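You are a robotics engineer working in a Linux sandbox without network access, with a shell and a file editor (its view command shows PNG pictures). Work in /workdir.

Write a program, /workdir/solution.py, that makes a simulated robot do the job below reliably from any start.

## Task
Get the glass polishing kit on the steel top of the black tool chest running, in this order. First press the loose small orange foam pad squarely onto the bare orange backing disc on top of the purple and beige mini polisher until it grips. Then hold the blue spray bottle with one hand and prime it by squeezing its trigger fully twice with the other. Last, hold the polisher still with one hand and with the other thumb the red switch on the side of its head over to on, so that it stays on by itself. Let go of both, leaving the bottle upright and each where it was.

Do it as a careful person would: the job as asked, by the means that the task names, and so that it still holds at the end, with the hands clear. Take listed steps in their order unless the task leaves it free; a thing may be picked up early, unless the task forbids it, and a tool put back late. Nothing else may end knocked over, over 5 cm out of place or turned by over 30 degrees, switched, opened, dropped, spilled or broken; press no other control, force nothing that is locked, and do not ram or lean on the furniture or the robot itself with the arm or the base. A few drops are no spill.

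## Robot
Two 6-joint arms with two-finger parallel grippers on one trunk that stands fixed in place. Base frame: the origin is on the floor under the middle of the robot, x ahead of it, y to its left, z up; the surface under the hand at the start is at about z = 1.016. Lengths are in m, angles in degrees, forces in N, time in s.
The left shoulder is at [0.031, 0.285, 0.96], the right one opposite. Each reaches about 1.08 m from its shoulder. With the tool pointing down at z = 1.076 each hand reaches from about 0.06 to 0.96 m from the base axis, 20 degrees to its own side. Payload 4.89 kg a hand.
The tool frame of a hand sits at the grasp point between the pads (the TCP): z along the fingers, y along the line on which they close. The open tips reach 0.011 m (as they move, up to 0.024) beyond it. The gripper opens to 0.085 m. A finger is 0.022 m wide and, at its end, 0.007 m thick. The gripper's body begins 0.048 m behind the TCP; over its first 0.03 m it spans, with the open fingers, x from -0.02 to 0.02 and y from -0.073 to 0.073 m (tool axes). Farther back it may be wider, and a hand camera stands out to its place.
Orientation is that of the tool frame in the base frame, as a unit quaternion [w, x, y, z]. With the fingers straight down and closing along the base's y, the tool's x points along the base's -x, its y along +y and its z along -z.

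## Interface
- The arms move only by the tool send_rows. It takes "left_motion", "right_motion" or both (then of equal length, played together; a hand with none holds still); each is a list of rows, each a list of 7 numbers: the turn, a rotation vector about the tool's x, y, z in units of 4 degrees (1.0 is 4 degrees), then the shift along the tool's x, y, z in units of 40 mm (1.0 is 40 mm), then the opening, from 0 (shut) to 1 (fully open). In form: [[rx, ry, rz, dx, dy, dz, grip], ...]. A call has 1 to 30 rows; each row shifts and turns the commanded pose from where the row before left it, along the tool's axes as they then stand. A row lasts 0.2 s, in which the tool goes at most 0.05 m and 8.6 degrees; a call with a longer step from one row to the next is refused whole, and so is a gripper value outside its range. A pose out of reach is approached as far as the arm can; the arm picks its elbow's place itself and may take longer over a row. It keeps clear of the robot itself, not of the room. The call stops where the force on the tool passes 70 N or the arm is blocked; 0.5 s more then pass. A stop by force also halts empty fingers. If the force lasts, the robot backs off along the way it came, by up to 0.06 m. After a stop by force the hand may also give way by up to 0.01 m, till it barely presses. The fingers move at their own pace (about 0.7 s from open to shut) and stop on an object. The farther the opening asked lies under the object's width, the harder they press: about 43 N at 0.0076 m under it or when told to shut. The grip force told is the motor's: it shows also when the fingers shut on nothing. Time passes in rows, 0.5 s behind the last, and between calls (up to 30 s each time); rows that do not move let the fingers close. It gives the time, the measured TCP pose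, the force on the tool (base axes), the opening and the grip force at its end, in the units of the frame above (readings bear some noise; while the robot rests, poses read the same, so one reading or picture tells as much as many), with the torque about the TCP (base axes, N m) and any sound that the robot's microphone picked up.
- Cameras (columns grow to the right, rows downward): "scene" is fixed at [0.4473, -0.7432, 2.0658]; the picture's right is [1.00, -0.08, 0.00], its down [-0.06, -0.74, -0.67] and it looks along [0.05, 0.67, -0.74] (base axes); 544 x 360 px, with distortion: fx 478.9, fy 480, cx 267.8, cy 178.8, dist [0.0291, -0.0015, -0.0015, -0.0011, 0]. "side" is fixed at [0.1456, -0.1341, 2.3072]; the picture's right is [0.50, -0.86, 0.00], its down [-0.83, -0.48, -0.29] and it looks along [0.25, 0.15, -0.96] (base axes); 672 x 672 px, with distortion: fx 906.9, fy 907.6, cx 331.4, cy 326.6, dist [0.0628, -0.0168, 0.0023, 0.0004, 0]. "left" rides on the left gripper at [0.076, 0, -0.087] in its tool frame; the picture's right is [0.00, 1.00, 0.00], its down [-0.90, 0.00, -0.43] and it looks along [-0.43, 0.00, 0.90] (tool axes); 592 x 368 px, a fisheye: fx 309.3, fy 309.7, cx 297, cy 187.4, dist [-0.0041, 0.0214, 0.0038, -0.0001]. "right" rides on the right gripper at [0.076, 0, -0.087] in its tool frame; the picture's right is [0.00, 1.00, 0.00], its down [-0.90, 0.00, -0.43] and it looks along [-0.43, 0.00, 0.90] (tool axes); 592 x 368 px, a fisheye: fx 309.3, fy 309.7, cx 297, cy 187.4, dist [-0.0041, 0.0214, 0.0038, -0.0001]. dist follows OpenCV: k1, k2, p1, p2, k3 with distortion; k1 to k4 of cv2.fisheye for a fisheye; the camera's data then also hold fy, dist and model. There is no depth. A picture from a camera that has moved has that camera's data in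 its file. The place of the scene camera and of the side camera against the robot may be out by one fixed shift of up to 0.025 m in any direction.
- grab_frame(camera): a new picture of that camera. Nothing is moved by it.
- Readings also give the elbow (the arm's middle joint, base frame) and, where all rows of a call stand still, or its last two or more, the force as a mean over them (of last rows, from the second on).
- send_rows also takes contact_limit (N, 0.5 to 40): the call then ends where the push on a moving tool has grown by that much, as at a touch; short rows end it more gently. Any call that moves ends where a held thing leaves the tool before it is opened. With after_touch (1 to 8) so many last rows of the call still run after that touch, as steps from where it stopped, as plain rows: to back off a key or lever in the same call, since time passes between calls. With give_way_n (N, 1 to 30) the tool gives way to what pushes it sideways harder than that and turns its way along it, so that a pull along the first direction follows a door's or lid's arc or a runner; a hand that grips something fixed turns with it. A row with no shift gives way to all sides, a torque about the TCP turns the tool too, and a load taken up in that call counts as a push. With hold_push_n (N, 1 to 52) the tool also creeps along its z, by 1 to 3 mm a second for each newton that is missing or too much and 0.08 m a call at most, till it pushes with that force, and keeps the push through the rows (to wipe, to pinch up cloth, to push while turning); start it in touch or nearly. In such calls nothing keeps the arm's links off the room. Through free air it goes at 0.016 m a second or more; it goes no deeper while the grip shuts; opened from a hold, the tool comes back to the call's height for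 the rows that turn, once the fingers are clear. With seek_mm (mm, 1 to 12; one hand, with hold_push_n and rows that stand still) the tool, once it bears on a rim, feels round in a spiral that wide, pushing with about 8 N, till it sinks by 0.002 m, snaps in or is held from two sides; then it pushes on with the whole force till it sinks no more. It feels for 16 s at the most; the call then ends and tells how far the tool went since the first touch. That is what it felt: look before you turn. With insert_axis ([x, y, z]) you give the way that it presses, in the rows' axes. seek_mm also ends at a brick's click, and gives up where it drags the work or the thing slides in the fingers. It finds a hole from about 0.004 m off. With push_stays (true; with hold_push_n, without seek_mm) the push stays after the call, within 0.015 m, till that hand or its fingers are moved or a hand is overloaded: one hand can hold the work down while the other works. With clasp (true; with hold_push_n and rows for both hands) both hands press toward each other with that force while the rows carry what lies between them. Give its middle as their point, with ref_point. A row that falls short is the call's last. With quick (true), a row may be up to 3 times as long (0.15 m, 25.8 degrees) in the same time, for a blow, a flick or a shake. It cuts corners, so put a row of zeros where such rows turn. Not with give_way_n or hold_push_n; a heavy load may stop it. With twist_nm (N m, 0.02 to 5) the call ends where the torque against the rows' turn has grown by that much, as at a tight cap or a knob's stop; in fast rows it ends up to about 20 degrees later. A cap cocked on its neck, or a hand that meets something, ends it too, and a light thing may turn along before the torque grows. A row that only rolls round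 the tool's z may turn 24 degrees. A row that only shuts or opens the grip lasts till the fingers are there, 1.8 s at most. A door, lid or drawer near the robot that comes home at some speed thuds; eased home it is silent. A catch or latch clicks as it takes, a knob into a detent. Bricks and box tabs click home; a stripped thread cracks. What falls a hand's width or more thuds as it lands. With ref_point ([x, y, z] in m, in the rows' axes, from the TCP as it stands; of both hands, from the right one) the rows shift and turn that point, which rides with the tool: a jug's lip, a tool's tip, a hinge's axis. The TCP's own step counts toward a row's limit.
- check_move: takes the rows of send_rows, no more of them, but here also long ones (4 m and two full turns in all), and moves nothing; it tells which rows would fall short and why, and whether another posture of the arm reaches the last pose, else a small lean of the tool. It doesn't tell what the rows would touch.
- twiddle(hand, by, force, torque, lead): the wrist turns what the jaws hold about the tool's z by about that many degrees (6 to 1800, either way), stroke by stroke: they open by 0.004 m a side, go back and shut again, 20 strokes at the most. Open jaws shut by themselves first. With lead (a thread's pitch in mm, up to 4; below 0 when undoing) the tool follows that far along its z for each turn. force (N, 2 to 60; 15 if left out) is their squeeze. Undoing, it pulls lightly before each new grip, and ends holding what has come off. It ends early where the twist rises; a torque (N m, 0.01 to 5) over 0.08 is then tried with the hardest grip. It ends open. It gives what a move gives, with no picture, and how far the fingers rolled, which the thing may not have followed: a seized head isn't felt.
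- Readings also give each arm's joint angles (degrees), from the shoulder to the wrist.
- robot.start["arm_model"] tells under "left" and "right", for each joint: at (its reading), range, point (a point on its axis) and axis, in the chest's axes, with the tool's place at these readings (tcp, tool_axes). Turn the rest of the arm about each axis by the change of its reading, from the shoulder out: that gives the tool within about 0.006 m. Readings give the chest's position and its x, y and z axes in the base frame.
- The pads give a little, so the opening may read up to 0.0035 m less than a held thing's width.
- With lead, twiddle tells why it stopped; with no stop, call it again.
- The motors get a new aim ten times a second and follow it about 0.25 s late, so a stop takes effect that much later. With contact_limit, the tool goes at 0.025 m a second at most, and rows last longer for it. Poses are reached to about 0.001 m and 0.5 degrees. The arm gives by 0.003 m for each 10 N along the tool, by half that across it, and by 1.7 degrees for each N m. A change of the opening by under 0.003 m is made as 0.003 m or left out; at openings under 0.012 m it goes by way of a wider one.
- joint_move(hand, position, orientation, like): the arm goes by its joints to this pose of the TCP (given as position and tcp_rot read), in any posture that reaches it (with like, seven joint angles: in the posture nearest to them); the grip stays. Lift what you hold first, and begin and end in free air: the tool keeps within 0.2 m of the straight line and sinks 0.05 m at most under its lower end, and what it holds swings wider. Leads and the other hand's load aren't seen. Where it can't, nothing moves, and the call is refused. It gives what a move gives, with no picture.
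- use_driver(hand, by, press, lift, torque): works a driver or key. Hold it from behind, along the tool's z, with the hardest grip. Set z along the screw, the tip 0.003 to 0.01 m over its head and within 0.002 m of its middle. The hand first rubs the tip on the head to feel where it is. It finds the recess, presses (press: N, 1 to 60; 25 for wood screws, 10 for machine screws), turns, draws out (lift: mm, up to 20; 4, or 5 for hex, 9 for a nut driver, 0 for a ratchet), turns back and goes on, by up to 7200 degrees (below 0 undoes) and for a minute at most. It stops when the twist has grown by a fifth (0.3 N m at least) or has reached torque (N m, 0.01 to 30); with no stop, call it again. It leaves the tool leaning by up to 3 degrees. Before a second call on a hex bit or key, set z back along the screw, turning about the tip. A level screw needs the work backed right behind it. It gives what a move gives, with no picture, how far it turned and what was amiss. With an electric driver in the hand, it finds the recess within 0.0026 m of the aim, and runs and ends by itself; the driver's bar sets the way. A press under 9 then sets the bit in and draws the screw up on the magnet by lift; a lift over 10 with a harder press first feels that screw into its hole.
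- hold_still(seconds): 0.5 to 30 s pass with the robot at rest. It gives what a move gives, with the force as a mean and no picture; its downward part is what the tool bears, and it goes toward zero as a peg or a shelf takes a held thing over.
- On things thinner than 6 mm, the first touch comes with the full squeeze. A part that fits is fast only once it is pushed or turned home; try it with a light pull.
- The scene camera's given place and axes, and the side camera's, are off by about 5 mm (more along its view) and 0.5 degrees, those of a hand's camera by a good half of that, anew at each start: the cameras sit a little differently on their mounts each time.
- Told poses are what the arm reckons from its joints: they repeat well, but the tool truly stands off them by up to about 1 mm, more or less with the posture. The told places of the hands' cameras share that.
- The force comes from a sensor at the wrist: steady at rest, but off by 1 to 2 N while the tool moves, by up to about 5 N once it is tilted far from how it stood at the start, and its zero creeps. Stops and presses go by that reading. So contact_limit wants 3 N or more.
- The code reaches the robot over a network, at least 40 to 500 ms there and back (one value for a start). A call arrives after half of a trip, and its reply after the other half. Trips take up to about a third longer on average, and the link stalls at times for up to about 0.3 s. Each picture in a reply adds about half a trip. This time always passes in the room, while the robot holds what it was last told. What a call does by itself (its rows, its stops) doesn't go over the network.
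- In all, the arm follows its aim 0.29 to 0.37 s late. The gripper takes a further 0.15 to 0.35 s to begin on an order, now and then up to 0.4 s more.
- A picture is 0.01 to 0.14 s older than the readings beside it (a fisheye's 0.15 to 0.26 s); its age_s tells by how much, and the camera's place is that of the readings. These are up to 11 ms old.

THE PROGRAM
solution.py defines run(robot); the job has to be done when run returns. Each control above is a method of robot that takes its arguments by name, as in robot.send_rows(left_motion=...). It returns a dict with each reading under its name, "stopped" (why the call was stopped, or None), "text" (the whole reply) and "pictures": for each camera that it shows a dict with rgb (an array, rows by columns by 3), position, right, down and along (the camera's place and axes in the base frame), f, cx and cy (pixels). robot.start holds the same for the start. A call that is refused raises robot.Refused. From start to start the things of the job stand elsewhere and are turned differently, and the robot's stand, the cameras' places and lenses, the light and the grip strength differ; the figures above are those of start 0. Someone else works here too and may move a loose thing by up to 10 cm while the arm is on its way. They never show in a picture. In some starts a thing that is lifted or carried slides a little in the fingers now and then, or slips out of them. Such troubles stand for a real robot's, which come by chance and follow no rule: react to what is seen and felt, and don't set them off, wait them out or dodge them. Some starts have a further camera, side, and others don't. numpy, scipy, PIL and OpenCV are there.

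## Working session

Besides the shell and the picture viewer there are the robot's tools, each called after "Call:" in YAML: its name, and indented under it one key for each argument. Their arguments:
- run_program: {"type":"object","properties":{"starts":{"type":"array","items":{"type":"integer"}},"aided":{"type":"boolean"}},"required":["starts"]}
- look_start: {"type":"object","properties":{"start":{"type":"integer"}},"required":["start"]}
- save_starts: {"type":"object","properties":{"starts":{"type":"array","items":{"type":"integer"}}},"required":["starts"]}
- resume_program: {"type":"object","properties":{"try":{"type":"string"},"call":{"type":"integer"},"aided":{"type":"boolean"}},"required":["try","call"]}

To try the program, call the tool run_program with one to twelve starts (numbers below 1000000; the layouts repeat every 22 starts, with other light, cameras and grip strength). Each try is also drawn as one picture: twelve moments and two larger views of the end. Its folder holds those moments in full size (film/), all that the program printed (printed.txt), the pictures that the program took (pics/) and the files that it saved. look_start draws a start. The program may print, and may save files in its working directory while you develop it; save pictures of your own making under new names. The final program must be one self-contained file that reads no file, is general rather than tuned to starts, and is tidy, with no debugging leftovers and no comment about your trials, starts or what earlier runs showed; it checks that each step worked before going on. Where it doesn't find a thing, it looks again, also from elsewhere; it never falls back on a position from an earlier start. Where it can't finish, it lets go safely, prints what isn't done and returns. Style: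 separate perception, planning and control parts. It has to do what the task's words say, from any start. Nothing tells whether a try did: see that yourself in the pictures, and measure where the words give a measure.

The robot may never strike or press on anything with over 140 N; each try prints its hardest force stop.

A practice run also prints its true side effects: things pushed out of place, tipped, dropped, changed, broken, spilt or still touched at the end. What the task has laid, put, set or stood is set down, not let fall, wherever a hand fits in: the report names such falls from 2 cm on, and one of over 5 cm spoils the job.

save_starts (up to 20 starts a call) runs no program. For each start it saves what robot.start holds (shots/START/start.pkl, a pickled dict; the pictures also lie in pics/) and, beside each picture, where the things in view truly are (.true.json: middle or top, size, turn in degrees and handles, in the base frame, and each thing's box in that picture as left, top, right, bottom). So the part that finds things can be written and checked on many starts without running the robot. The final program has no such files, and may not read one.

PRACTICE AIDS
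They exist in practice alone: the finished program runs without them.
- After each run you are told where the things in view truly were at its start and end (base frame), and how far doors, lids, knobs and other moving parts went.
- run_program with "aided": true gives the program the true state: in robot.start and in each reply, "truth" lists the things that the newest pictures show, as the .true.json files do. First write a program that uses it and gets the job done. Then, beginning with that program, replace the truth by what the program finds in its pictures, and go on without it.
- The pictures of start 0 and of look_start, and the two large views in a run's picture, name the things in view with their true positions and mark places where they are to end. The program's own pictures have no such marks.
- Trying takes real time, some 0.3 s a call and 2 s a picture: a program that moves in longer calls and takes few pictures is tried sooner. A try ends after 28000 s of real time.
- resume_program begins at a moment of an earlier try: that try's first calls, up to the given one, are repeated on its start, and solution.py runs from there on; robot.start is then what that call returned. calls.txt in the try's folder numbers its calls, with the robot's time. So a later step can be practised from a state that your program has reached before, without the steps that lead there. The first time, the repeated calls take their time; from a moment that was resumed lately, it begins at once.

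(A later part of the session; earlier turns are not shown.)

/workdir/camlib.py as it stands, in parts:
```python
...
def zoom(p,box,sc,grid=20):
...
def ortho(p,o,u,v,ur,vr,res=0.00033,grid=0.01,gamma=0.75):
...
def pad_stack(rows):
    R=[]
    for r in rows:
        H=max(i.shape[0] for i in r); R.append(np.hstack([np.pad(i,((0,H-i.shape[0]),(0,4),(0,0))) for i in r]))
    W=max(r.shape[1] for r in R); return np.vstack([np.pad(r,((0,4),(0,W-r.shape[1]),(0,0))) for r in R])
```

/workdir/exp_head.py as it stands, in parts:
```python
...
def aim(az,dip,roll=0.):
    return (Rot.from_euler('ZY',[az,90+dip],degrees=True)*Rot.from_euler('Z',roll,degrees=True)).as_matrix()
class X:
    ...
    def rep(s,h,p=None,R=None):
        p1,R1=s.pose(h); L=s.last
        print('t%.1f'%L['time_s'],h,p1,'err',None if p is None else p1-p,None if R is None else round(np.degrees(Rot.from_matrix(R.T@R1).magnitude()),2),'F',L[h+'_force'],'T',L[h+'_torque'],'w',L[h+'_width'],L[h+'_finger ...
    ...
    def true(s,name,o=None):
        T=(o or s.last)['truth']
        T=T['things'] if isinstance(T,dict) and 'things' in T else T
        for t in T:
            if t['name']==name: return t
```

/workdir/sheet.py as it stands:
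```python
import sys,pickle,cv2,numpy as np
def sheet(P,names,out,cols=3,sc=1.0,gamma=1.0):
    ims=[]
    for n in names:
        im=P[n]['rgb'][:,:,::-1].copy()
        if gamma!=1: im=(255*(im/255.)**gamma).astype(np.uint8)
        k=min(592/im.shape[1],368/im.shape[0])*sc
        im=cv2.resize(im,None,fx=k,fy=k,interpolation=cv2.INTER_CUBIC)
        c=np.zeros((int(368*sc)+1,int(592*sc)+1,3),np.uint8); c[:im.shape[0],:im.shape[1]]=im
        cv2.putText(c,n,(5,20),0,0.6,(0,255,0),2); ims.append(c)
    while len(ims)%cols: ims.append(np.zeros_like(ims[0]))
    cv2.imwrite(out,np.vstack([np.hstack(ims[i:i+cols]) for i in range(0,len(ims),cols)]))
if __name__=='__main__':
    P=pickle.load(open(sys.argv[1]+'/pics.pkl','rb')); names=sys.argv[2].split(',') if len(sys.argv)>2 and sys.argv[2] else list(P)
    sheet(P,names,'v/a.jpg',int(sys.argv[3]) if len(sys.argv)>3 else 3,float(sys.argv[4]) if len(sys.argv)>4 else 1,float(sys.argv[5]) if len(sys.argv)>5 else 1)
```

```bash
cd /workdir; sed -e "s/pics \[\] {}//; s/'moves'.*'now'/now/; s/'shut_open.*\]}//; s/'name': //; s/'size': \[[^]]*\]//" runs/004_start0/printed.txt | cut -c1-210 | head -135;  python3 sheet.py runs/004_start0 "" 5 0.66
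```

```text
t1.2 left [0.4279 0.2039 1.3202] err [-0.0005  0.0003  0.0002] None F [0.0, 0.0, -0.1] T [0.0, 0.0, 0.01] w 0.0852 0.1 stop None 
t3.1 left [0.3302 0.359  1.3196] err [ 0.0002 -0.001  -0.0004] None F [0.4, -0.6, 0.1] T [0.08, 0.05, 0.01] w 0.0852 0.2 stop None 
t5.2 right [ 0.5798 -0.0694  1.1655] err [-0.0002  0.0006 -0.0005] 0.16 F [0.4, 0.0, 0.6] T [0.01, 0.05, -0.02] w 0.0852 0.1 stop None 
t7.0 right [ 0.6305 -0.1602  1.1512] err [ 0.0005 -0.0002  0.0002] 0.26 F [-0.3, 0.0, 0.3] T [-0.01, -0.04, -0.01] w 0.0852 0.1 stop None 
t8.7 right [ 0.7598 -0.2009  1.1066] err [-0.0002 -0.0009  0.0006] 0.23 F [-0.1, -0.1, 0.9] T [0.02, -0.01, 0.0] w 0.0852 0.1 stop None 
{'small cutting pad', 'centre': [0.76, -0.2, 1.027], , 'yaw': -90.0, 'tilt': 0, 'foot_top_z': [1.016, 1.039]}
t10.5 right [ 0.76   -0.1998  1.0607] err [ 0.      0.0002 -0.0003] 0.11 F [0.0, -0.7, 0.9] T [0.12, -0.01, 0.03] w 0.0852 0.0 stop None 
t12.4 right [ 0.7602 -0.2     1.036 ] err [0.0002 0.     0.    ] 0.11 F [0.1, 0.3, 1.1] T [-0.02, 0.01, 0.01] w 0.0852 0.1 stop None 
t14.2 right [ 0.76   -0.1999  1.0361] err None None F [-0.1, 0.1, 0.4] T [-0.01, -0.01, -0.01] w 0.0764 0.1 stop None 
["right joints allow a turn about the tool's z of: [160.0, -180.0]"]
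t15.7 right [ 0.7599 -0.1997  1.0367] err None None F [0.2, 0.0, 2.1] T [-0.01, 0.03, -0.02] w 0.072 1.1 stop None 
["right joints allow a turn about the tool's z of: [160.0, -180.0]"]
t17.2 right [ 0.7598 -0.1996  1.0367] err None None F [0.0, 0.3, 3.2] T [-0.01, 0.01, -0.01] w 0.0688 2.8 stop None 
["right joints allow a turn about the tool's z of: [160.0, -180.0]"]
t18.7 right [ 0.7597 -0.1997  1.0374] err None None F [0.2, -0.2, 4.0] T [0.0, 0.06, -0.01] w 0.0648 4.7 stop None 
["right joints allow a turn about the tool's z of: [160.0, -180.0]"]
t20.9 right [ 0.7596 -0.1994  1.0356] err None None F [-0.4, -0.3, 0.8] T [0.05, -0.07, 0.01] w 0.06 5.6 stop None 
["right joints allow a turn about the tool's z of: [160.0, -180.0]"]
{'small cutting pad', 'centre': [0.76, -0.2, 1.028], , 'yaw': -90.0, 'tilt': 0, 'foot_top_z': [1.016, 1.039]}
t22.8 right [ 0.7602 -0.2007  1.0565] err [ 0.0002 -0.0007  0.0005] 0.0 F [0.0, -0.5, -0.1] T [0.06, 0.01, -0.01] w 0.06 5.9 stop None 
t25.2 right [ 0.6699 -0.145   1.0561] err [-0.0001  0.      0.0001] 0.11 F [0.4, -0.8, 0.7] T [0.12, 0.06, 0.0] w 0.06 5.6 stop None 
t27.1 right [ 0.6702 -0.145   1.1505] err [ 0.0002  0.     -0.0005] 0.0 F [-0.1, -0.8, 0.5] T [0.12, -0.01, -0.01] w 0.06 5.7 stop None 
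t28.8 right [ 0.6603 -0.0697  1.1515] err [0.0003 0.0003 0.0005] 0.23 F [0.0, -0.4, 0.2] T [0.07, -0.02, -0.02] w 0.06 5.5 stop None 
{'small cutting pad', 'centre': [0.66, -0.07, 1.14], , 'yaw': -88.0, 'tilt': 0, 'foot_top_z': [1.128, 1.152]}
t30.8 right [ 0.5995 -0.0707  1.1432] err [-0.0005 -0.0007  0.0002] 0.23 F [0.2, -0.4, 0.5] T [0.04, 0.04, -0.01] w 0.06 5.5 stop None 
{'small cutting pad', 'centre': [0.599, -0.071, 1.132], , 'yaw': -88.0, 'tilt': 0, 'foot_top_z': [1.12, 1.144]}
t32.3 right [ 0.5999 -0.0696  1.1377] err [-0.0001  0.0004  0.0007] 0.34 F [-0.3, -0.5, 2.3] T [-0.05, -0.03, -0.01] w 0.06 6.2 stop None 
["right joints allow a turn about the tool's z of: [150.0, -190.0]"] {'small cutting pad', 'centre': [0.6, -0.07, 1.126], , 'yaw': -88.0, 'tilt': 0, 'foot_top_z': [1.114, 1.138]}
t33.4 right [ 0.5998 -0.0696  1.1375] err [-0.0002  0.0004  0.0025] 0.26 F [-0.1, -0.6, 7.0] T [0.12, 0.03, 0.0] w 0.0604 6.6 stop None 
["right joints allow a turn about the tool's z of: [150.0, -190.0]"] {'small cutting pad', 'centre': [0.6, -0.07, 1.126], , 'yaw': -88.0, 'tilt': 0, 'foot_top_z': [1.114, 1.138]}
t34.4 right [ 0.6003 -0.07    1.1358] err [0.0003 0.     0.0018] 0.11 F [-0.8, 1.6, 10.5] T [0.15, 0.07, 0.0] w 0.0604 8.4 stop None 
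["right joints allow a turn about the tool's z of: [150.0, -190.0]"] {'small cutting pad', 'centre': [0.6, -0.07, 1.126], , 'yaw': -88.0, 'tilt': 0, 'foot_top_z': [1.114, 1.137]}
t35.5 right [ 0.6002 -0.07    1.1326] err [ 0.0002  0.     -0.0004] 0.23 F [-0.2, -0.3, 9.9] T [0.03, -0.02, -0.01] w 0.06 8.0 stop None 
["right joints allow a turn about the tool's z of: [150.0, -190.0]"] {'small cutting pad', 'centre': [0.6, -0.07, 1.126], , 'yaw': -88.0, 'tilt': 0, 'foot_top_z': [1.114, 1.137]}
t36.6 right [ 0.6    -0.0704  1.1316] err [ 0.     -0.0004 -0.0004] 0.26 F [0.7, 1.1, 10.7] T [0.05, 0.0, 0.01] w 0.0604 7.7 stop None 
["right joints allow a turn about the tool's z of: [150.0, -190.0]"] {'small cutting pad', 'centre': [0.6, -0.07, 1.126], , 'yaw': -88.0, 'tilt': 0, 'foot_top_z': [1.114, 1.138]}
t38.7 right [ 0.6    -0.0703  1.1332] err [ 0.     -0.0003  0.0022] 0.23 F [-0.4, -0.6, 15.2] T [0.02, 0.12, -0.01] w 0.0536 19.3 stop None 
["right joints allow a turn about the tool's z of: [150.0, -190.0]"] {'small cutting pad', 'centre': [0.6, -0.071, 1.126], , 'yaw': -87.0, 'tilt': 0, 'foot_top_z': [1.115, 1.138]}
t40.5 right [ 0.5995 -0.0702  1.1319] err [-0.0005 -0.0002  0.0019] 0.11 F [0.9, -0.9, 18.7] T [0.0, 0.18, 0.0] w 0.0583 17.5 stop None 
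["right joints allow a turn about the tool's z of: [150.0, -190.0]"] {'small cutting pad', 'centre': [0.6, -0.07, 1.126], , 'yaw': -87.0, 'tilt': 0, 'foot_top_z': [1.115, 1.138]}
t42.3 right [ 0.5996 -0.0699  1.132 ] err [-0.0004  0.0001  0.003 ] 0.0 F [-3.0, -1.0, 25.0] T [0.0, 0.04, -0.01] w 0.058 9.1 stop None 
["right joints allow a turn about the tool's z of: [150.0, -190.0]"] {'small cutting pad', 'centre': [0.6, -0.07, 1.126], , 'yaw': -87.0, 'tilt': 0, 'foot_top_z': [1.114, 1.137]}
t43.3 right [ 0.5996 -0.0699  1.1318] err [-0.0004  0.0001  0.0038] 0.11 F [-3.0, -0.6, 31.9] T [-0.04, 0.12, -0.01] w 0.0588 11.2 stop None 
["right joints allow a turn about the tool's z of: [150.0, -190.0]"] {'small cutting pad', 'centre': [0.6, -0.07, 1.126], , 'yaw': -87.0, 'tilt': 0, 'foot_top_z': [1.114, 1.137]}
t44.8 right [ 0.5996 -0.0698  1.1319] err [-0.0004  0.0002 -0.0011] 0.11 F [-3.0, -0.8, 30.3] T [-0.01, 0.08, 0.01] w 0.0583 10.9 stop None 
["right joints allow a turn about the tool's z of: [150.0, -190.0]"] {'small cutting pad', 'centre': [0.6, -0.07, 1.126], , 'yaw': -87.0, 'tilt': 0, 'foot_top_z': [1.114, 1.137]}
t45.9 right [ 0.5997 -0.0699  1.132 ] err [-0.0003  0.0001 -0.003 ] 0.11 F [-6.0, -1.0, 24.4] T [0.0, 0.07, -0.01] w 0.058 9.0 stop None 
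["right joints allow a turn about the tool's z of: [150.0, -190.0]"] {'small cutting pad', 'centre': [0.6, -0.07, 1.126], , 'yaw': -87.0, 'tilt': 0, 'foot_top_z': [1.114, 1.138]}
t47.0 right [ 0.5998 -0.07    1.1321] err [-0.0002  0.     -0.0039] 0.23 F [-6.1, -1.0, 15.8] T [0.06, 0.01, -0.02] w 0.058 8.4 stop None 
["right joints allow a turn about the tool's z of: [150.0, -190.0]"] {'small cutting pad', 'centre': [0.6, -0.07, 1.126], , 'yaw': -87.0, 'tilt': 0, 'foot_top_z': [1.115, 1.138]}
t48.1 right [ 0.6005 -0.07    1.1322] err [ 0.0005  0.     -0.0048] 0.46 F [-4.6, -0.4, 5.5] T [0.05, -0.02, 0.01] w 0.058 8.7 stop None 
["right joints allow a turn about the tool's z of: [150.0, -190.0]"] {'small cutting pad', 'centre': [0.601, -0.07, 1.126], , 'yaw': -87.0, 'tilt': 0, 'foot_top_z': [1.115, 1.138]}
t50.2 right [ 0.6004 -0.07    1.1323] err None None F [-0.1, 0.0, 0.1] T [0.01, -0.02, -0.01] w 0.0852 0.1 stop None 
t51.7 right [ 0.6013 -0.07    1.1734] err [ 0.0013  0.     -0.0026] 0.16 F [-0.1, -0.3, 0.7] T [0.05, 0.0, 0.0] w 0.0848 0.1 stop None 
{'small cutting pad', 'centre': [0.6, -0.07, 1.126], , 'yaw': -87.0, 'tilt': 0, 'foot_top_z': [1.115, 1.138]}
t54.0 right [ 0.4799 -0.1702  1.236 ] err [-0.0001 -0.0002  0.    ] 0.32 F [1.9, 1.4, 1.4] T [-0.19, 0.37, -0.06] w 0.0852 0.1 stop None 
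t56.9 left [0.3924 0.3382 1.2234] err [0.0003 0.0008 0.0004] 0.08 F [-0.9, -0.2, 0.1] T [0.07, -0.05, 0.09] w 0.0852 0.1 stop None 
t58.7 left [0.4228 0.3066 1.1481] err [ 0.0001 -0.0001  0.0001] 0.23 F [-1.0, -0.3, -0.1] T [0.06, -0.06, 0.11] w 0.0852 0.1 stop None 
t61.2 left [0.4721 0.2575 1.1081] err [ 0.0004 -0.0003  0.0001] 0.25 F [-0.9, -0.6, -0.3] T [0.05, -0.08, 0.12] w 0.0852 0.1 stop None 
t63.0 left [0.472  0.2577 1.1082] err None None F [-1.2, -0.5, 0.0] T [0.07, -0.07, 0.15] w 0.0744 0.0 stop None 
t64.5 left [0.472  0.2576 1.1083] err None None F [-1.4, -0.8, 0.9] T [0.07, -0.06, 0.14] w 0.0691 36.3 stop None 
t67.8 right [0.346  0.1656 1.2154] err [-0.      0.      0.0012] 0.33 F [1.1, -0.1, 2.3] T [-0.15, 0.32, 0.1] w 0.0 34.8 stop None 
t69.9 right [0.3916 0.1979 1.1837] err [ 0.0005  0.0008 -0.0005] 0.25 F [1.1, -1.0, 2.6] T [-0.14, 0.37, 0.18] w 0.0 34.7 stop None 
t71.6 right [0.4072 0.2083 1.1841] err [-0.0003 -0.0003 -0.0001] 0.29 F [1.2, -0.8, 2.8] T [-0.14, 0.4, 0.16] w 0.0 34.9 stop None 
0.055 ["right joints allow a turn about the tool's z of: [160.0, -180.0]"] {'spray trigger', 'centre': [0.44, 0.231, 1.192], 'handles': [[0.438, 0.229, 1.182]], now: -0.0,  [-0.7, -0.9, 0.3] [0.472, 0.2576, 1.1
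t72.7 right [0.4121 0.2114 1.1842] err [ 0.0005 -0.0001  0.    ] 0.43 F [1.0, 0.0, 2.4] T [-0.17, 0.33, 0.08] w 0.0 34.8 stop None 
0.05 ["right joints allow a turn about the tool's z of: [160.0, -180.0]"] {'spray trigger', 'centre': [0.44, 0.231, 1.192], 'handles': [[0.438, 0.229, 1.182]], now: -0.0,  [-0.8, -1.3, 0.7] [0.472, 0.2576, 1.10
t73.8 right [0.4134 0.2133 1.1844] err [-0.0006  0.0001  0.0002] 0.43 F [0.9, 0.0, 2.1] T [-0.15, 0.32, 0.07] w 0.0 35.0 stop None 
0.047 ["right joints allow a turn about the tool's z of: [160.0, -180.0]"] {'spray trigger', 'centre': [0.44, 0.231, 1.192], 'handles': [[0.438, 0.229, 1.182]], now: -0.0,  [-1.4, -0.8, 0.3] [0.472, 0.2576, 1.1
t74.8 right [0.415  0.2144 1.1848] err [-0.0015 -0.0005  0.0006] 0.51 F [-2.5, -2.6, 2.6] T [-0.18, 0.37, 0.15] w 0.0 33.0 stop None 
0.044 ["right joints allow a turn about the tool's z of: [160.0, -180.0]"] {'spray trigger', 'centre': [0.442, 0.232, 1.192], 'handles': [[0.439, 0.23, 1.183]], now: 0.8,  [1.7, 0.9, 1.2] [0.4726, 0.2579, 1.108
t75.9 right [0.4179 0.2163 1.1842] err [-0.001  -0.0003  0.    ] 0.53 F [-4.3, -3.4, 2.2] T [-0.16, 0.32, 0.14] w 0.0 32.8 stop None 
0.041 ["right joints allow a turn about the tool's z of: [160.0, -180.0]"] {'spray trigger', 'centre': [0.444, 0.233, 1.192], 'handles': [[0.442, 0.232, 1.182]], now: 5.7,  [3.1, 2.4, 1.9] [0.4729, 0.2583, 1.10
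t77.0 right [0.4213 0.2185 1.1836] err [-0.0001  0.0001 -0.0006] 0.4 F [-6.3, -3.9, 2.3] T [-0.15, 0.34, 0.14] w 0.0 32.5 stop None 
0.038 ["right joints allow a turn about the tool's z of: [160.0, -180.0]", 'heard: click'] {'spray trigger', 'centre': [0.447, 0.235, 1.192], 'handles': [[0.446, 0.234, 1.182]], now: 11.2,  [5.6, 2.5, 3.2] [0.4
t78.1 right [0.4231 0.2204 1.1835] err [-0.0007  0.0003 -0.0007] 0.69 F [-7.2, -5.3, 2.0] T [-0.15, 0.34, 0.14] w 0.0 33.0 stop None 
0.035 ["right joints allow a turn about the tool's z of: [160.0, -180.0]"] {'spray trigger', 'centre': [0.449, 0.236, 1.192], 'handles': [[0.448, 0.236, 1.182]], now: 14.7,  [6.9, 4.0, 3.7] [0.4735, 0.2586, 1.1
t79.2 right [0.4259 0.2209 1.1834] err [ 0.0004 -0.0003 -0.0008] 0.25 F [-8.4, -5.4, 2.3] T [-0.15, 0.4, 0.21] w 0.0 32.6 stop None 
0.033 ["right joints allow a turn about the tool's z of: [160.0, -180.0]"] {'spray trigger', 'centre': [0.451, 0.237, 1.192], 'handles': [[0.45, 0.237, 1.182]], now: 17.9,  [8.8, 3.3, 4.4] [0.4739, 0.2585, 1.10
t80.3 right [0.4267 0.2219 1.1837] err [-0.0004 -0.0005 -0.0005] 0.29 F [-9.4, -7.9, 0.4] T [-0.17, 0.45, 0.23] w 0.0 32.8 stop None 
0.031 ["right joints allow a turn about the tool's z of: [160.0, -180.0]"] {'spray trigger', 'centre': [0.451, 0.238, 1.192], 'handles': [[0.451, 0.238, 1.182]], now: 18.0,  [10.1, 5.7, 5.2] [0.4744, 0.2592, 1.
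t81.4 right [0.4277 0.2229 1.1841] err [-0.0011 -0.0006 -0.0001] 0.35 F [-11.6, -9.3, 0.7] T [-0.24, 0.4, 0.09] w 0.0 32.9 stop None 
0.029 ["right joints allow a turn about the tool's z of: [160.0, -180.0]"] {'spray trigger', 'centre': [0.452, 0.239, 1.193], 'handles': [[0.452, 0.238, 1.183]], now: 18.0,  [12.8, 7.9, 5.1] [0.4749, 0.2596, 1.
t82.5 right [0.4294 0.2237 1.1852] err [-0.001 -0.001  0.001] 0.25 F [-15.0, -11.4, 1.0] T [-0.13, 0.38, 0.14] w 0.0 33.4 stop None 
0.027 ["right joints allow a turn about the tool's z of: [160.0, -180.0]"] {'spray trigger', 'centre': [0.454, 0.24, 1.194], 'handles': [[0.454, 0.24, 1.184]], now: 18.0,  [16.3, 10.4, 6.0] [0.4757, 0.2597, 1.1
t85.5 right [0.4079 0.2074 1.1848] err [0.0062 0.0028 0.0006] 0.53 F [1.6, -0.2, 2.2] T [-0.14, 0.35, 0.14] w 0.0 34.8 stop None 
["right joints allow a turn about the tool's z of: [160.0, -180.0]"] {'spray trigger', 'centre': [0.441, 0.231, 1.192], 'handles': [[0.438, 0.229, 1.183]], now: -0.0, 
t88.2 right [0.4291 0.2242 1.1854] err [-0.0054 -0.0033  0.0012] 0.42 F [-13.2, -14.4, 2.2] T [-0.19, 0.33, 0.02] w 0.0 32.7 stop None 
["right joints allow a turn about the tool's z of: [160.0, -180.0]", 'heard: click'] {'spray trigger', 'centre': [0.453, 0.241, 1.194], 'handles': [[0.453, 0.24, 1.184]], now: 18.0, 
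t89.9 right [0.4076 0.2078 1.183 ] err [ 0.0059  0.0032 -0.0012] 0.48 F [1.2, -0.4, 2.5] T [-0.16, 0.37, 0.13] w 0.0 34.9 stop None 
["right joints allow a turn about the tool's z of: [160.0, -180.0]"] {'spray trigger', 'centre': [0.441, 0.231, 1.192], 'handles': [[0.438, 0.229, 1.183]], now: -0.0, 
t91.4 right [0.3457 0.166  1.2135] err [-0.0003  0.0004 -0.0007] 0.55 F [1.5, 0.1, 1.9] T [-0.11, 0.32, 0.11] w 0.0 34.6 stop None 
t92.8 left [0.472  0.2578 1.1079] err None None F [-0.7, -0.4, 0.0] T [0.08, -0.04, 0.1] w 0.0848 0.0 stop None 
t94.7 left [0.4222 0.3068 1.1478] err [-0.0005  0.0001 -0.0002] 0.35 F [-0.9, -0.7, -0.2] T [0.09, -0.08, 0.12] w 0.0848 0.0 stop None 
t97.8 right [ 0.4688 -0.1506  1.1777] err [-0.0012 -0.0006  0.0017] 0.07 F [2.3, 0.9, 1.4] T [-0.13, 0.41, -0.02] w 0.0 34.3 stop None 
t99.7 left [0.3917 0.3378 1.3327] err [-0.0004  0.0004 -0.0003] 0.21 F [0.2, -0.7, -0.4] T [0.05, -0.03, 0.02] w 0.0848 0.0 stop None 
t102.6 left [0.4992 0.0637 1.3136] err [-0.0008 -0.0003  0.0016] 0.51 F [0.4, -0.1, 0.8] T [0.0, 0.08, 0.02] w 0.0848 0.1 stop None 
t104.5 left [0.5996 0.0138 1.181 ] err [-0.0004 -0.0002 -0.001 ] 0.36 F [-0.4, -1.1, -0.1] T [0.14, -0.09, 0.01] w 0.0848 0.2 stop None 
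t106.5 left [0.5999 0.0147 1.1121] err [-0.0001  0.0007  0.0001] 0.3 F [0.5, -0.6, 0.8] T [0.08, 0.07, 0.01] w 0.0848 0.1 stop None 
t109.2 left [0.6    0.0132 1.0534] err [ 0.     -0.0008  0.0014] 0.6 F [-0.1, 0.0, 3.7] T [-0.19, 0.03, -0.02] w 0.0848 0.1 stop None 
t110.6 left [0.6    0.013  1.0534] err None None F [-0.5, 0.9, 4.5] T [-0.29, 0.02, -0.07] w 0.0701 0.1 stop None 
t112.1 left [0.6    0.0134 1.0534] err None None F [-0.1, -0.2, 0.3] T [-0.43, 0.28, 0.02] w 0.0616 42.7 stop None 
t114.2 right [ 0.4913 -0.0777  1.0809] err [ 0.0001 -0.0006  0.0005] 0.27 F [2.1, 0.2, 1.9] T [-0.04, 0.41, 0.04] w 0.0 34.2 stop None 
t116.4 right [ 0.5196 -0.0771  1.0593] err [ 0.0004  0.     -0.0011] 0.21 F [2.2, 0.6, 1.9] T [-0.1, 0.41, 0.01] w 0.0 34.9 stop None 
t118.5 right [ 0.5283 -0.077   1.0607] err [0.0001 0.0001 0.0003] 0.21 F [1.9, 1.1, 1.1] T [-0.13, 0.31, -0.04] w 0.0 34.4 stop None 
0.003 ["right joints allow a turn about the tool's z of: [160.0, -180.0]"] {'mini polisher switch', 'centre': [0.559, -0.07, 1.046], 'handles': [[0.555, -0.078, 1.046]], now: -7.0,  [1.3, 0.2, 0.9]
t119.6 right [ 0.5299 -0.0772  1.0608] err [-0.0003 -0.0001  0.0004] 0.16 F [1.7, 0.6, 0.9] T [-0.09, 0.28, -0.01] w 0.0 35.1 stop None 
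0.001 ["right joints allow a turn about the tool's z of: [160.0, -180.0]"] {'mini polisher switch', 'centre': [0.559, -0.07, 1.046], 'handles': [[0.555, -0.078, 1.046]], now: -7.0,  [-5.4, -0.2, 7.3]
t120.7 right [ 0.5308 -0.0772  1.0599] err [-0.0004 -0.0001 -0.0005] 0.16 F [1.9, 0.8, 1.7] T [-0.13, 0.4, 0.01] w 0.0 33.9 stop None 
0 ["right joints allow a turn about the tool's z of: [160.0, -180.0]"] {'mini polisher switch', 'centre': [0.559, -0.07, 1.046], 'handles': [[0.555, -0.078, 1.046]], now: -7.0,  [3.3, -0.1, 2.8]
t121.8 right [ 0.5326 -0.0775  1.0601] err [ 0.0004 -0.0004 -0.0003] 0.16 F [0.3, 0.5, 1.3] T [-0.08, 0.52, 0.03] w 0.0 34.6 stop None 
-0.001 ["right joints allow a turn about the tool's z of: [160.0, -180.0]"] {'mini polisher switch', 'centre': [0.559, -0.07, 1.046], 'handles': [[0.555, -0.078, 1.046]], now: -6.3,  [5.2, -0.9, 0.1]
t122.9 right [ 0.5332 -0.0764  1.0612] err [0.     0.0007 0.0008] 0.36 F [-0.2, 0.7, 1.6] T [-0.1, 0.38, -0.01] w 0.0 34.9 stop None 
-0.002 ["right joints allow a turn about the tool's z of: [160.0, -180.0]"] {'mini polisher switch', 'centre': [0.56, -0.07, 1.046], 'handles': [[0.556, -0.078, 1.046]], now: -6.1,  [5.2, -1.8, 1.1]
t124.0 right [ 0.5337 -0.0778  1.0603] err [-0.0005 -0.0007 -0.0001] 0.43 F [1.8, 0.6, 1.6] T [-0.1, 0.36, -0.01] w 0.0 34.9 stop None 
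-0.003 ["right joints allow a turn about the tool's z of: [160.0, -180.0]", 'heard: click'] {'mini polisher switch', 'centre': [0.559, -0.071, 1.046], 'handles': [[0.558, -0.079, 1.046]], now: 7.0,  [-4.8, 1.9,
t125.1 right [ 0.535  -0.077   1.0604] err [-0.0002  0.0001  0.    ] 0.38 F [-4.5, -1.0, 3.1] T [-0.12, 0.43, -0.02] w 0.0 34.3 stop None 
-0.004 ["right joints allow a turn about the tool's z of: [160.0, -180.0]"] {'mini polisher switch', 'centre': [0.56, -0.071, 1.046], 'handles': [[0.558, -0.08, 1.046]], now: 7.0,  [-0.4, 0.9, 7.2]
t126.1 right [ 0.5362 -0.077   1.0603] err [ 0.      0.0001 -0.0001] 0.47 F [-0.7, 1.0, 2.1] T [-0.1, 0.4, 0.01] w 0.0 34.6 stop None 
-0.005 ["right joints allow a turn about the tool's z of: [160.0, -180.0]"] {'mini polisher switch', 'centre': [0.561, -0.071, 1.046], 'handles': [[0.56, -0.08, 1.046]], now: 7.0,  [-0.5, 0.4, 5.6]
t127.2 right [ 0.5369 -0.0772  1.0599] err [-0.0003 -0.0001 -0.0005] 0.26 F [-0.5, 1.3, 0.3] T [-0.11, 0.3, -0.03] w 0.0 34.7 stop None 
-0.006 ["right joints allow a turn about the tool's z of: [160.0, -180.0]"] {'mini polisher switch', 'centre': [0.562, -0.071, 1.046], 'handles': [[0.56, -0.08, 1.046]], now: 7.0,  [3.1, 0.5, 5.1]
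t128.7 right [ 0.4925 -0.077   1.0801] err [ 0.0013  0.0001 -0.0003] 0.42 F [1.9, 0.7, 1.6] T [-0.11, 0.37, -0.01] w 0.0 34.9 stop None 
["right joints allow a turn about the tool's z of: [160.0, -180.0]"]
[{'mini polisher backing plate', 'centre': [0.6, -0.07, 1.108], now: 110.0, ]
t131.0 left [0.5996 0.0134 1.0538] err None None F [-0.6, 1.0, 1.8] T [-0.21, -0.01, -0.03] w 0.0852 0.2 stop None 
t133.3 left [0.6014 0.0122 1.1898] err [ 0.0014 -0.0018 -0.0022] 0.72 F [-0.4, -0.7, -0.2] T [0.09, -0.05, 0.0] w 0.0852 0.1 stop None 
["left joints allow a turn about the tool's z of: [110.0, -240.0]"]
[]
[{'mini polisher backing plate', 'centre': [0.6, -0.07, 1.108], now: 110.0, ]
```

View /workdir/v/a.jpg

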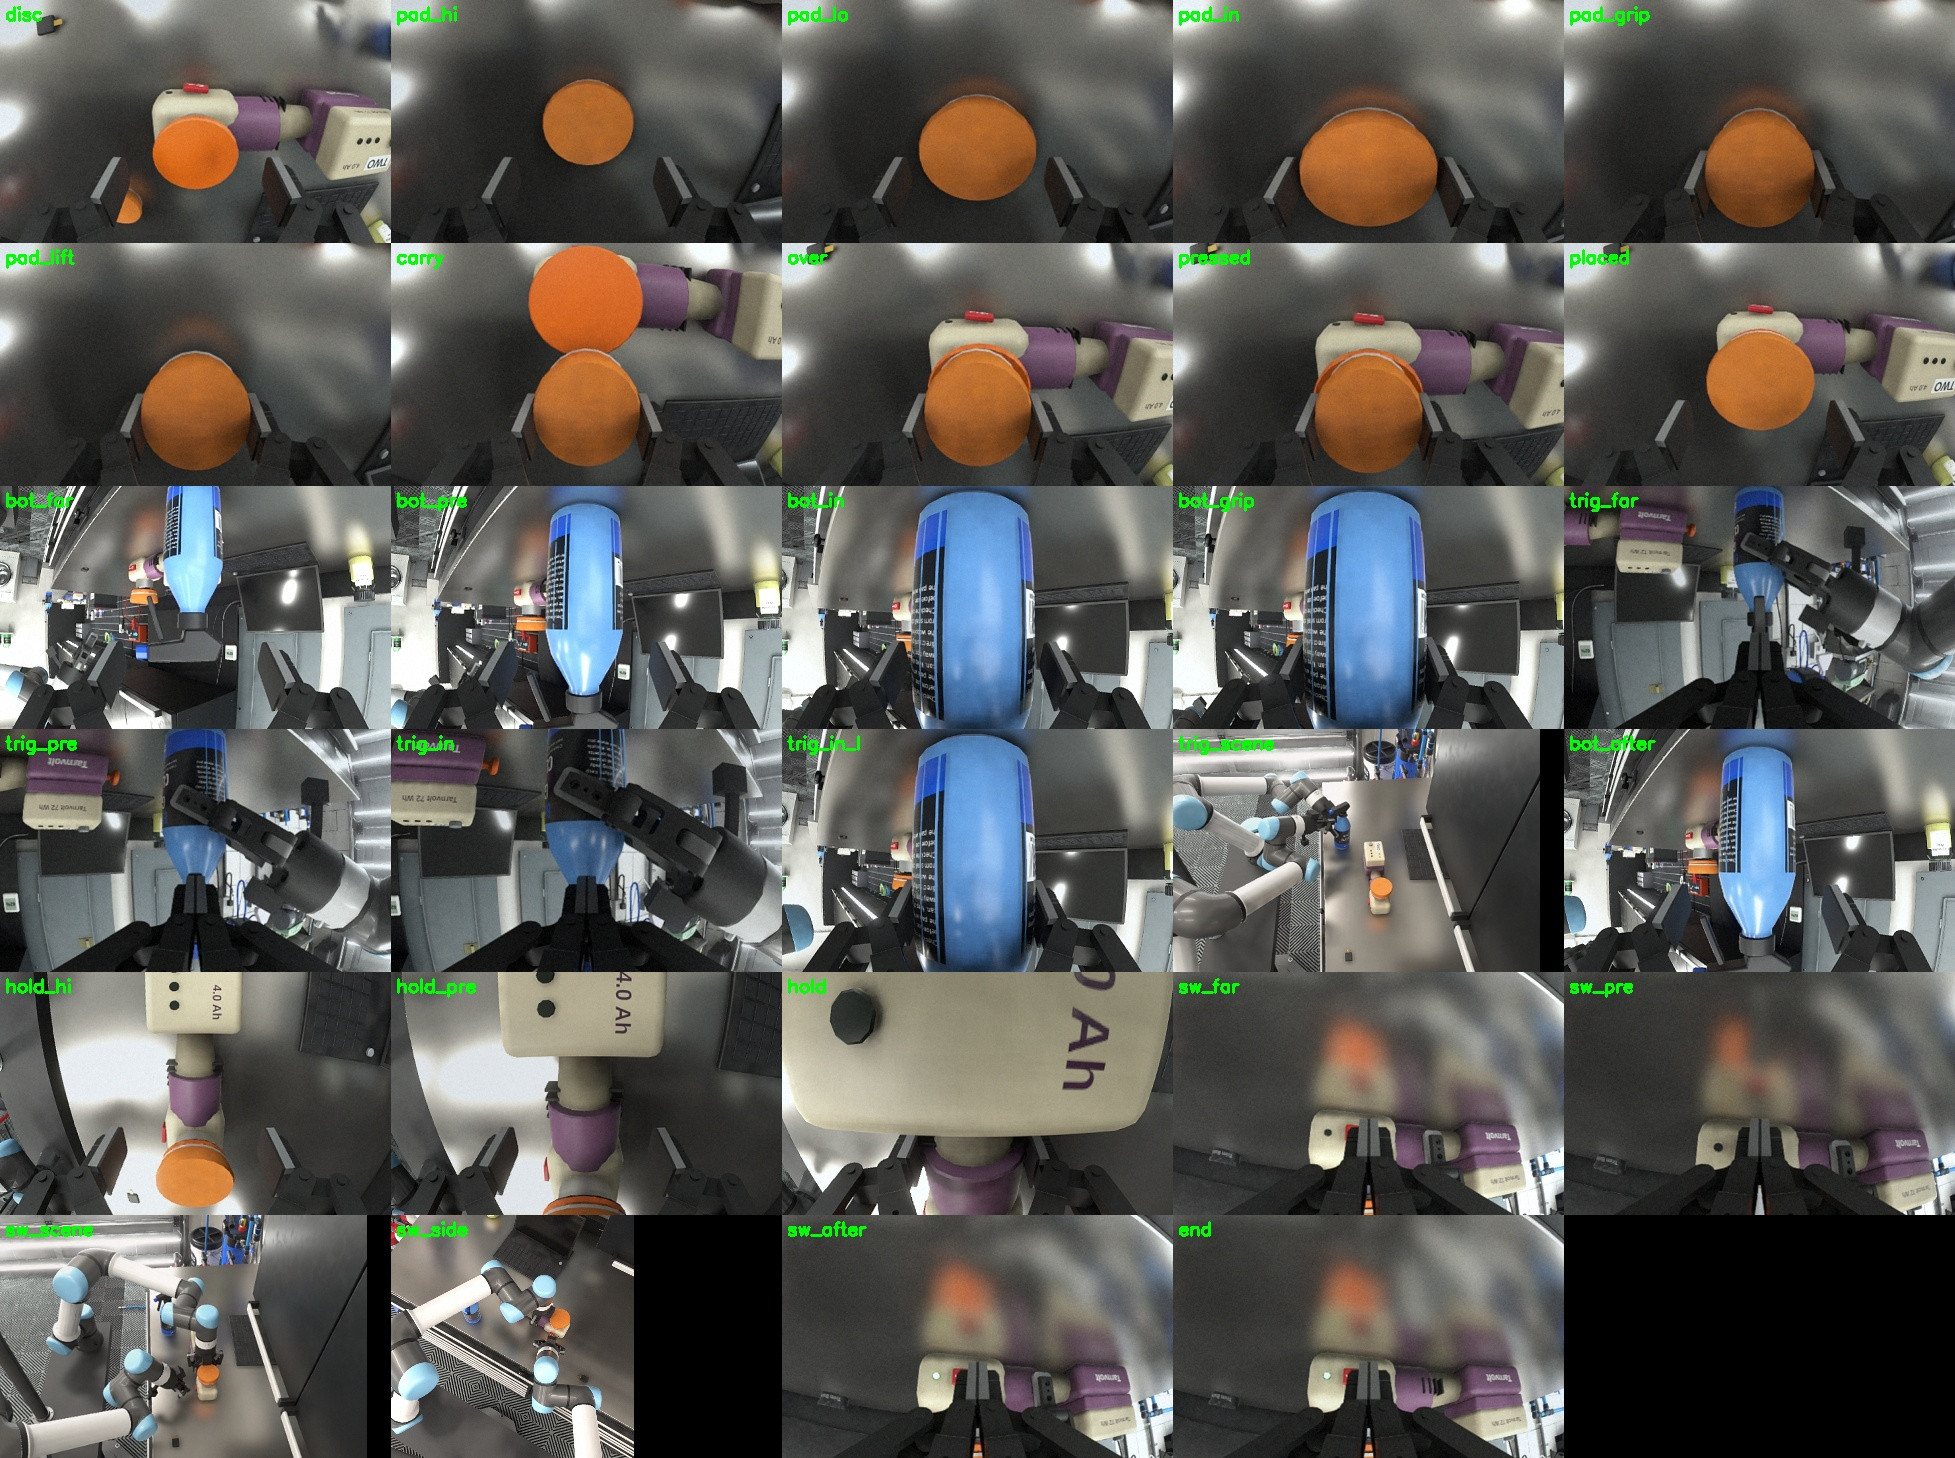

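```bash
cd /workdir; sed -n 18,30p runs/004_start0/calls.txt; python3 - <<'E'
from camlib import *
from scipy.spatial.transform import Rotation as Rot
P=pickle.load(open('runs/004_start0/pics.pkl','rb'))
ims=[]
for n in ['trig_pre','trig_far']:
    s=P[n]['state']; q=s['left_tcp_rot']; R=Rot.from_quat([*q[1:],q[0]]).as_matrix()
    ims.append(ortho(P[n],s['left_position'],R[:,0],-R[:,2],(-.1,.12),(-.04,.24),0.0004,gamma=.5))
cv2.imwrite('v/a.jpg',pad_stack([ims+[zoom(P['sw_scene'],(220,130,400,310),4,0)],[zoom(P['carry'],(150,0,450,368),2,0),zoom(P['over'],(150,0,450,368),2,0),zoom(P['sw_after'],(180,170,400,330),3,0)]]))
E
cat exp_head.py - > solution.py <<'E'
T0=1.016
def run(robot):
    x=X(robot); x.g['right']=.058/.085
    D=aim(0,90)
    def rel(dz,n=2):
        x.last=robot.send_rows(right_motion=[[0,0,0,0,0,-dz/.04/n,x.g['right']]]*n+[[0,0,0,0,0,0,x.g['right']]]*3); x.rep('right'); print('     ',dz,x.true('small cutting pad')['centre'],x.true('small cutting pad')['foot_top_z'],x.true('mini polisher')['centre'],[l for l in x.last['text'].split('\n') if 'heard' in l])
        return x.last['right_force'][2]
    rel(-.004)
    for F in (2.5,5,8):
        for i in range(8):
            if rel(-.0008)>F: break
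        print('PULL after',F)
        f=x.last['right_force'][2]
        rel(f*.0003+.0015); f=rel(.001)
        if f<-2.5: print('ATTACHED'); break
        rel(-.0015)
    for i in range(4): rel(.001)
E
```

```text
18 22.8 s send_rows
19 23.0 s grab_frame
20 25.2 s send_rows
21 27.1 s send_rows
22 28.8 s send_rows
23 29.0 s grab_frame
24 30.8 s send_rows
25 31.1 s grab_frame
26 32.3 s send_rows
27 33.4 s send_rows
28 34.4 s send_rows
29 35.5 s send_rows
30 36.6 s send_rows
```

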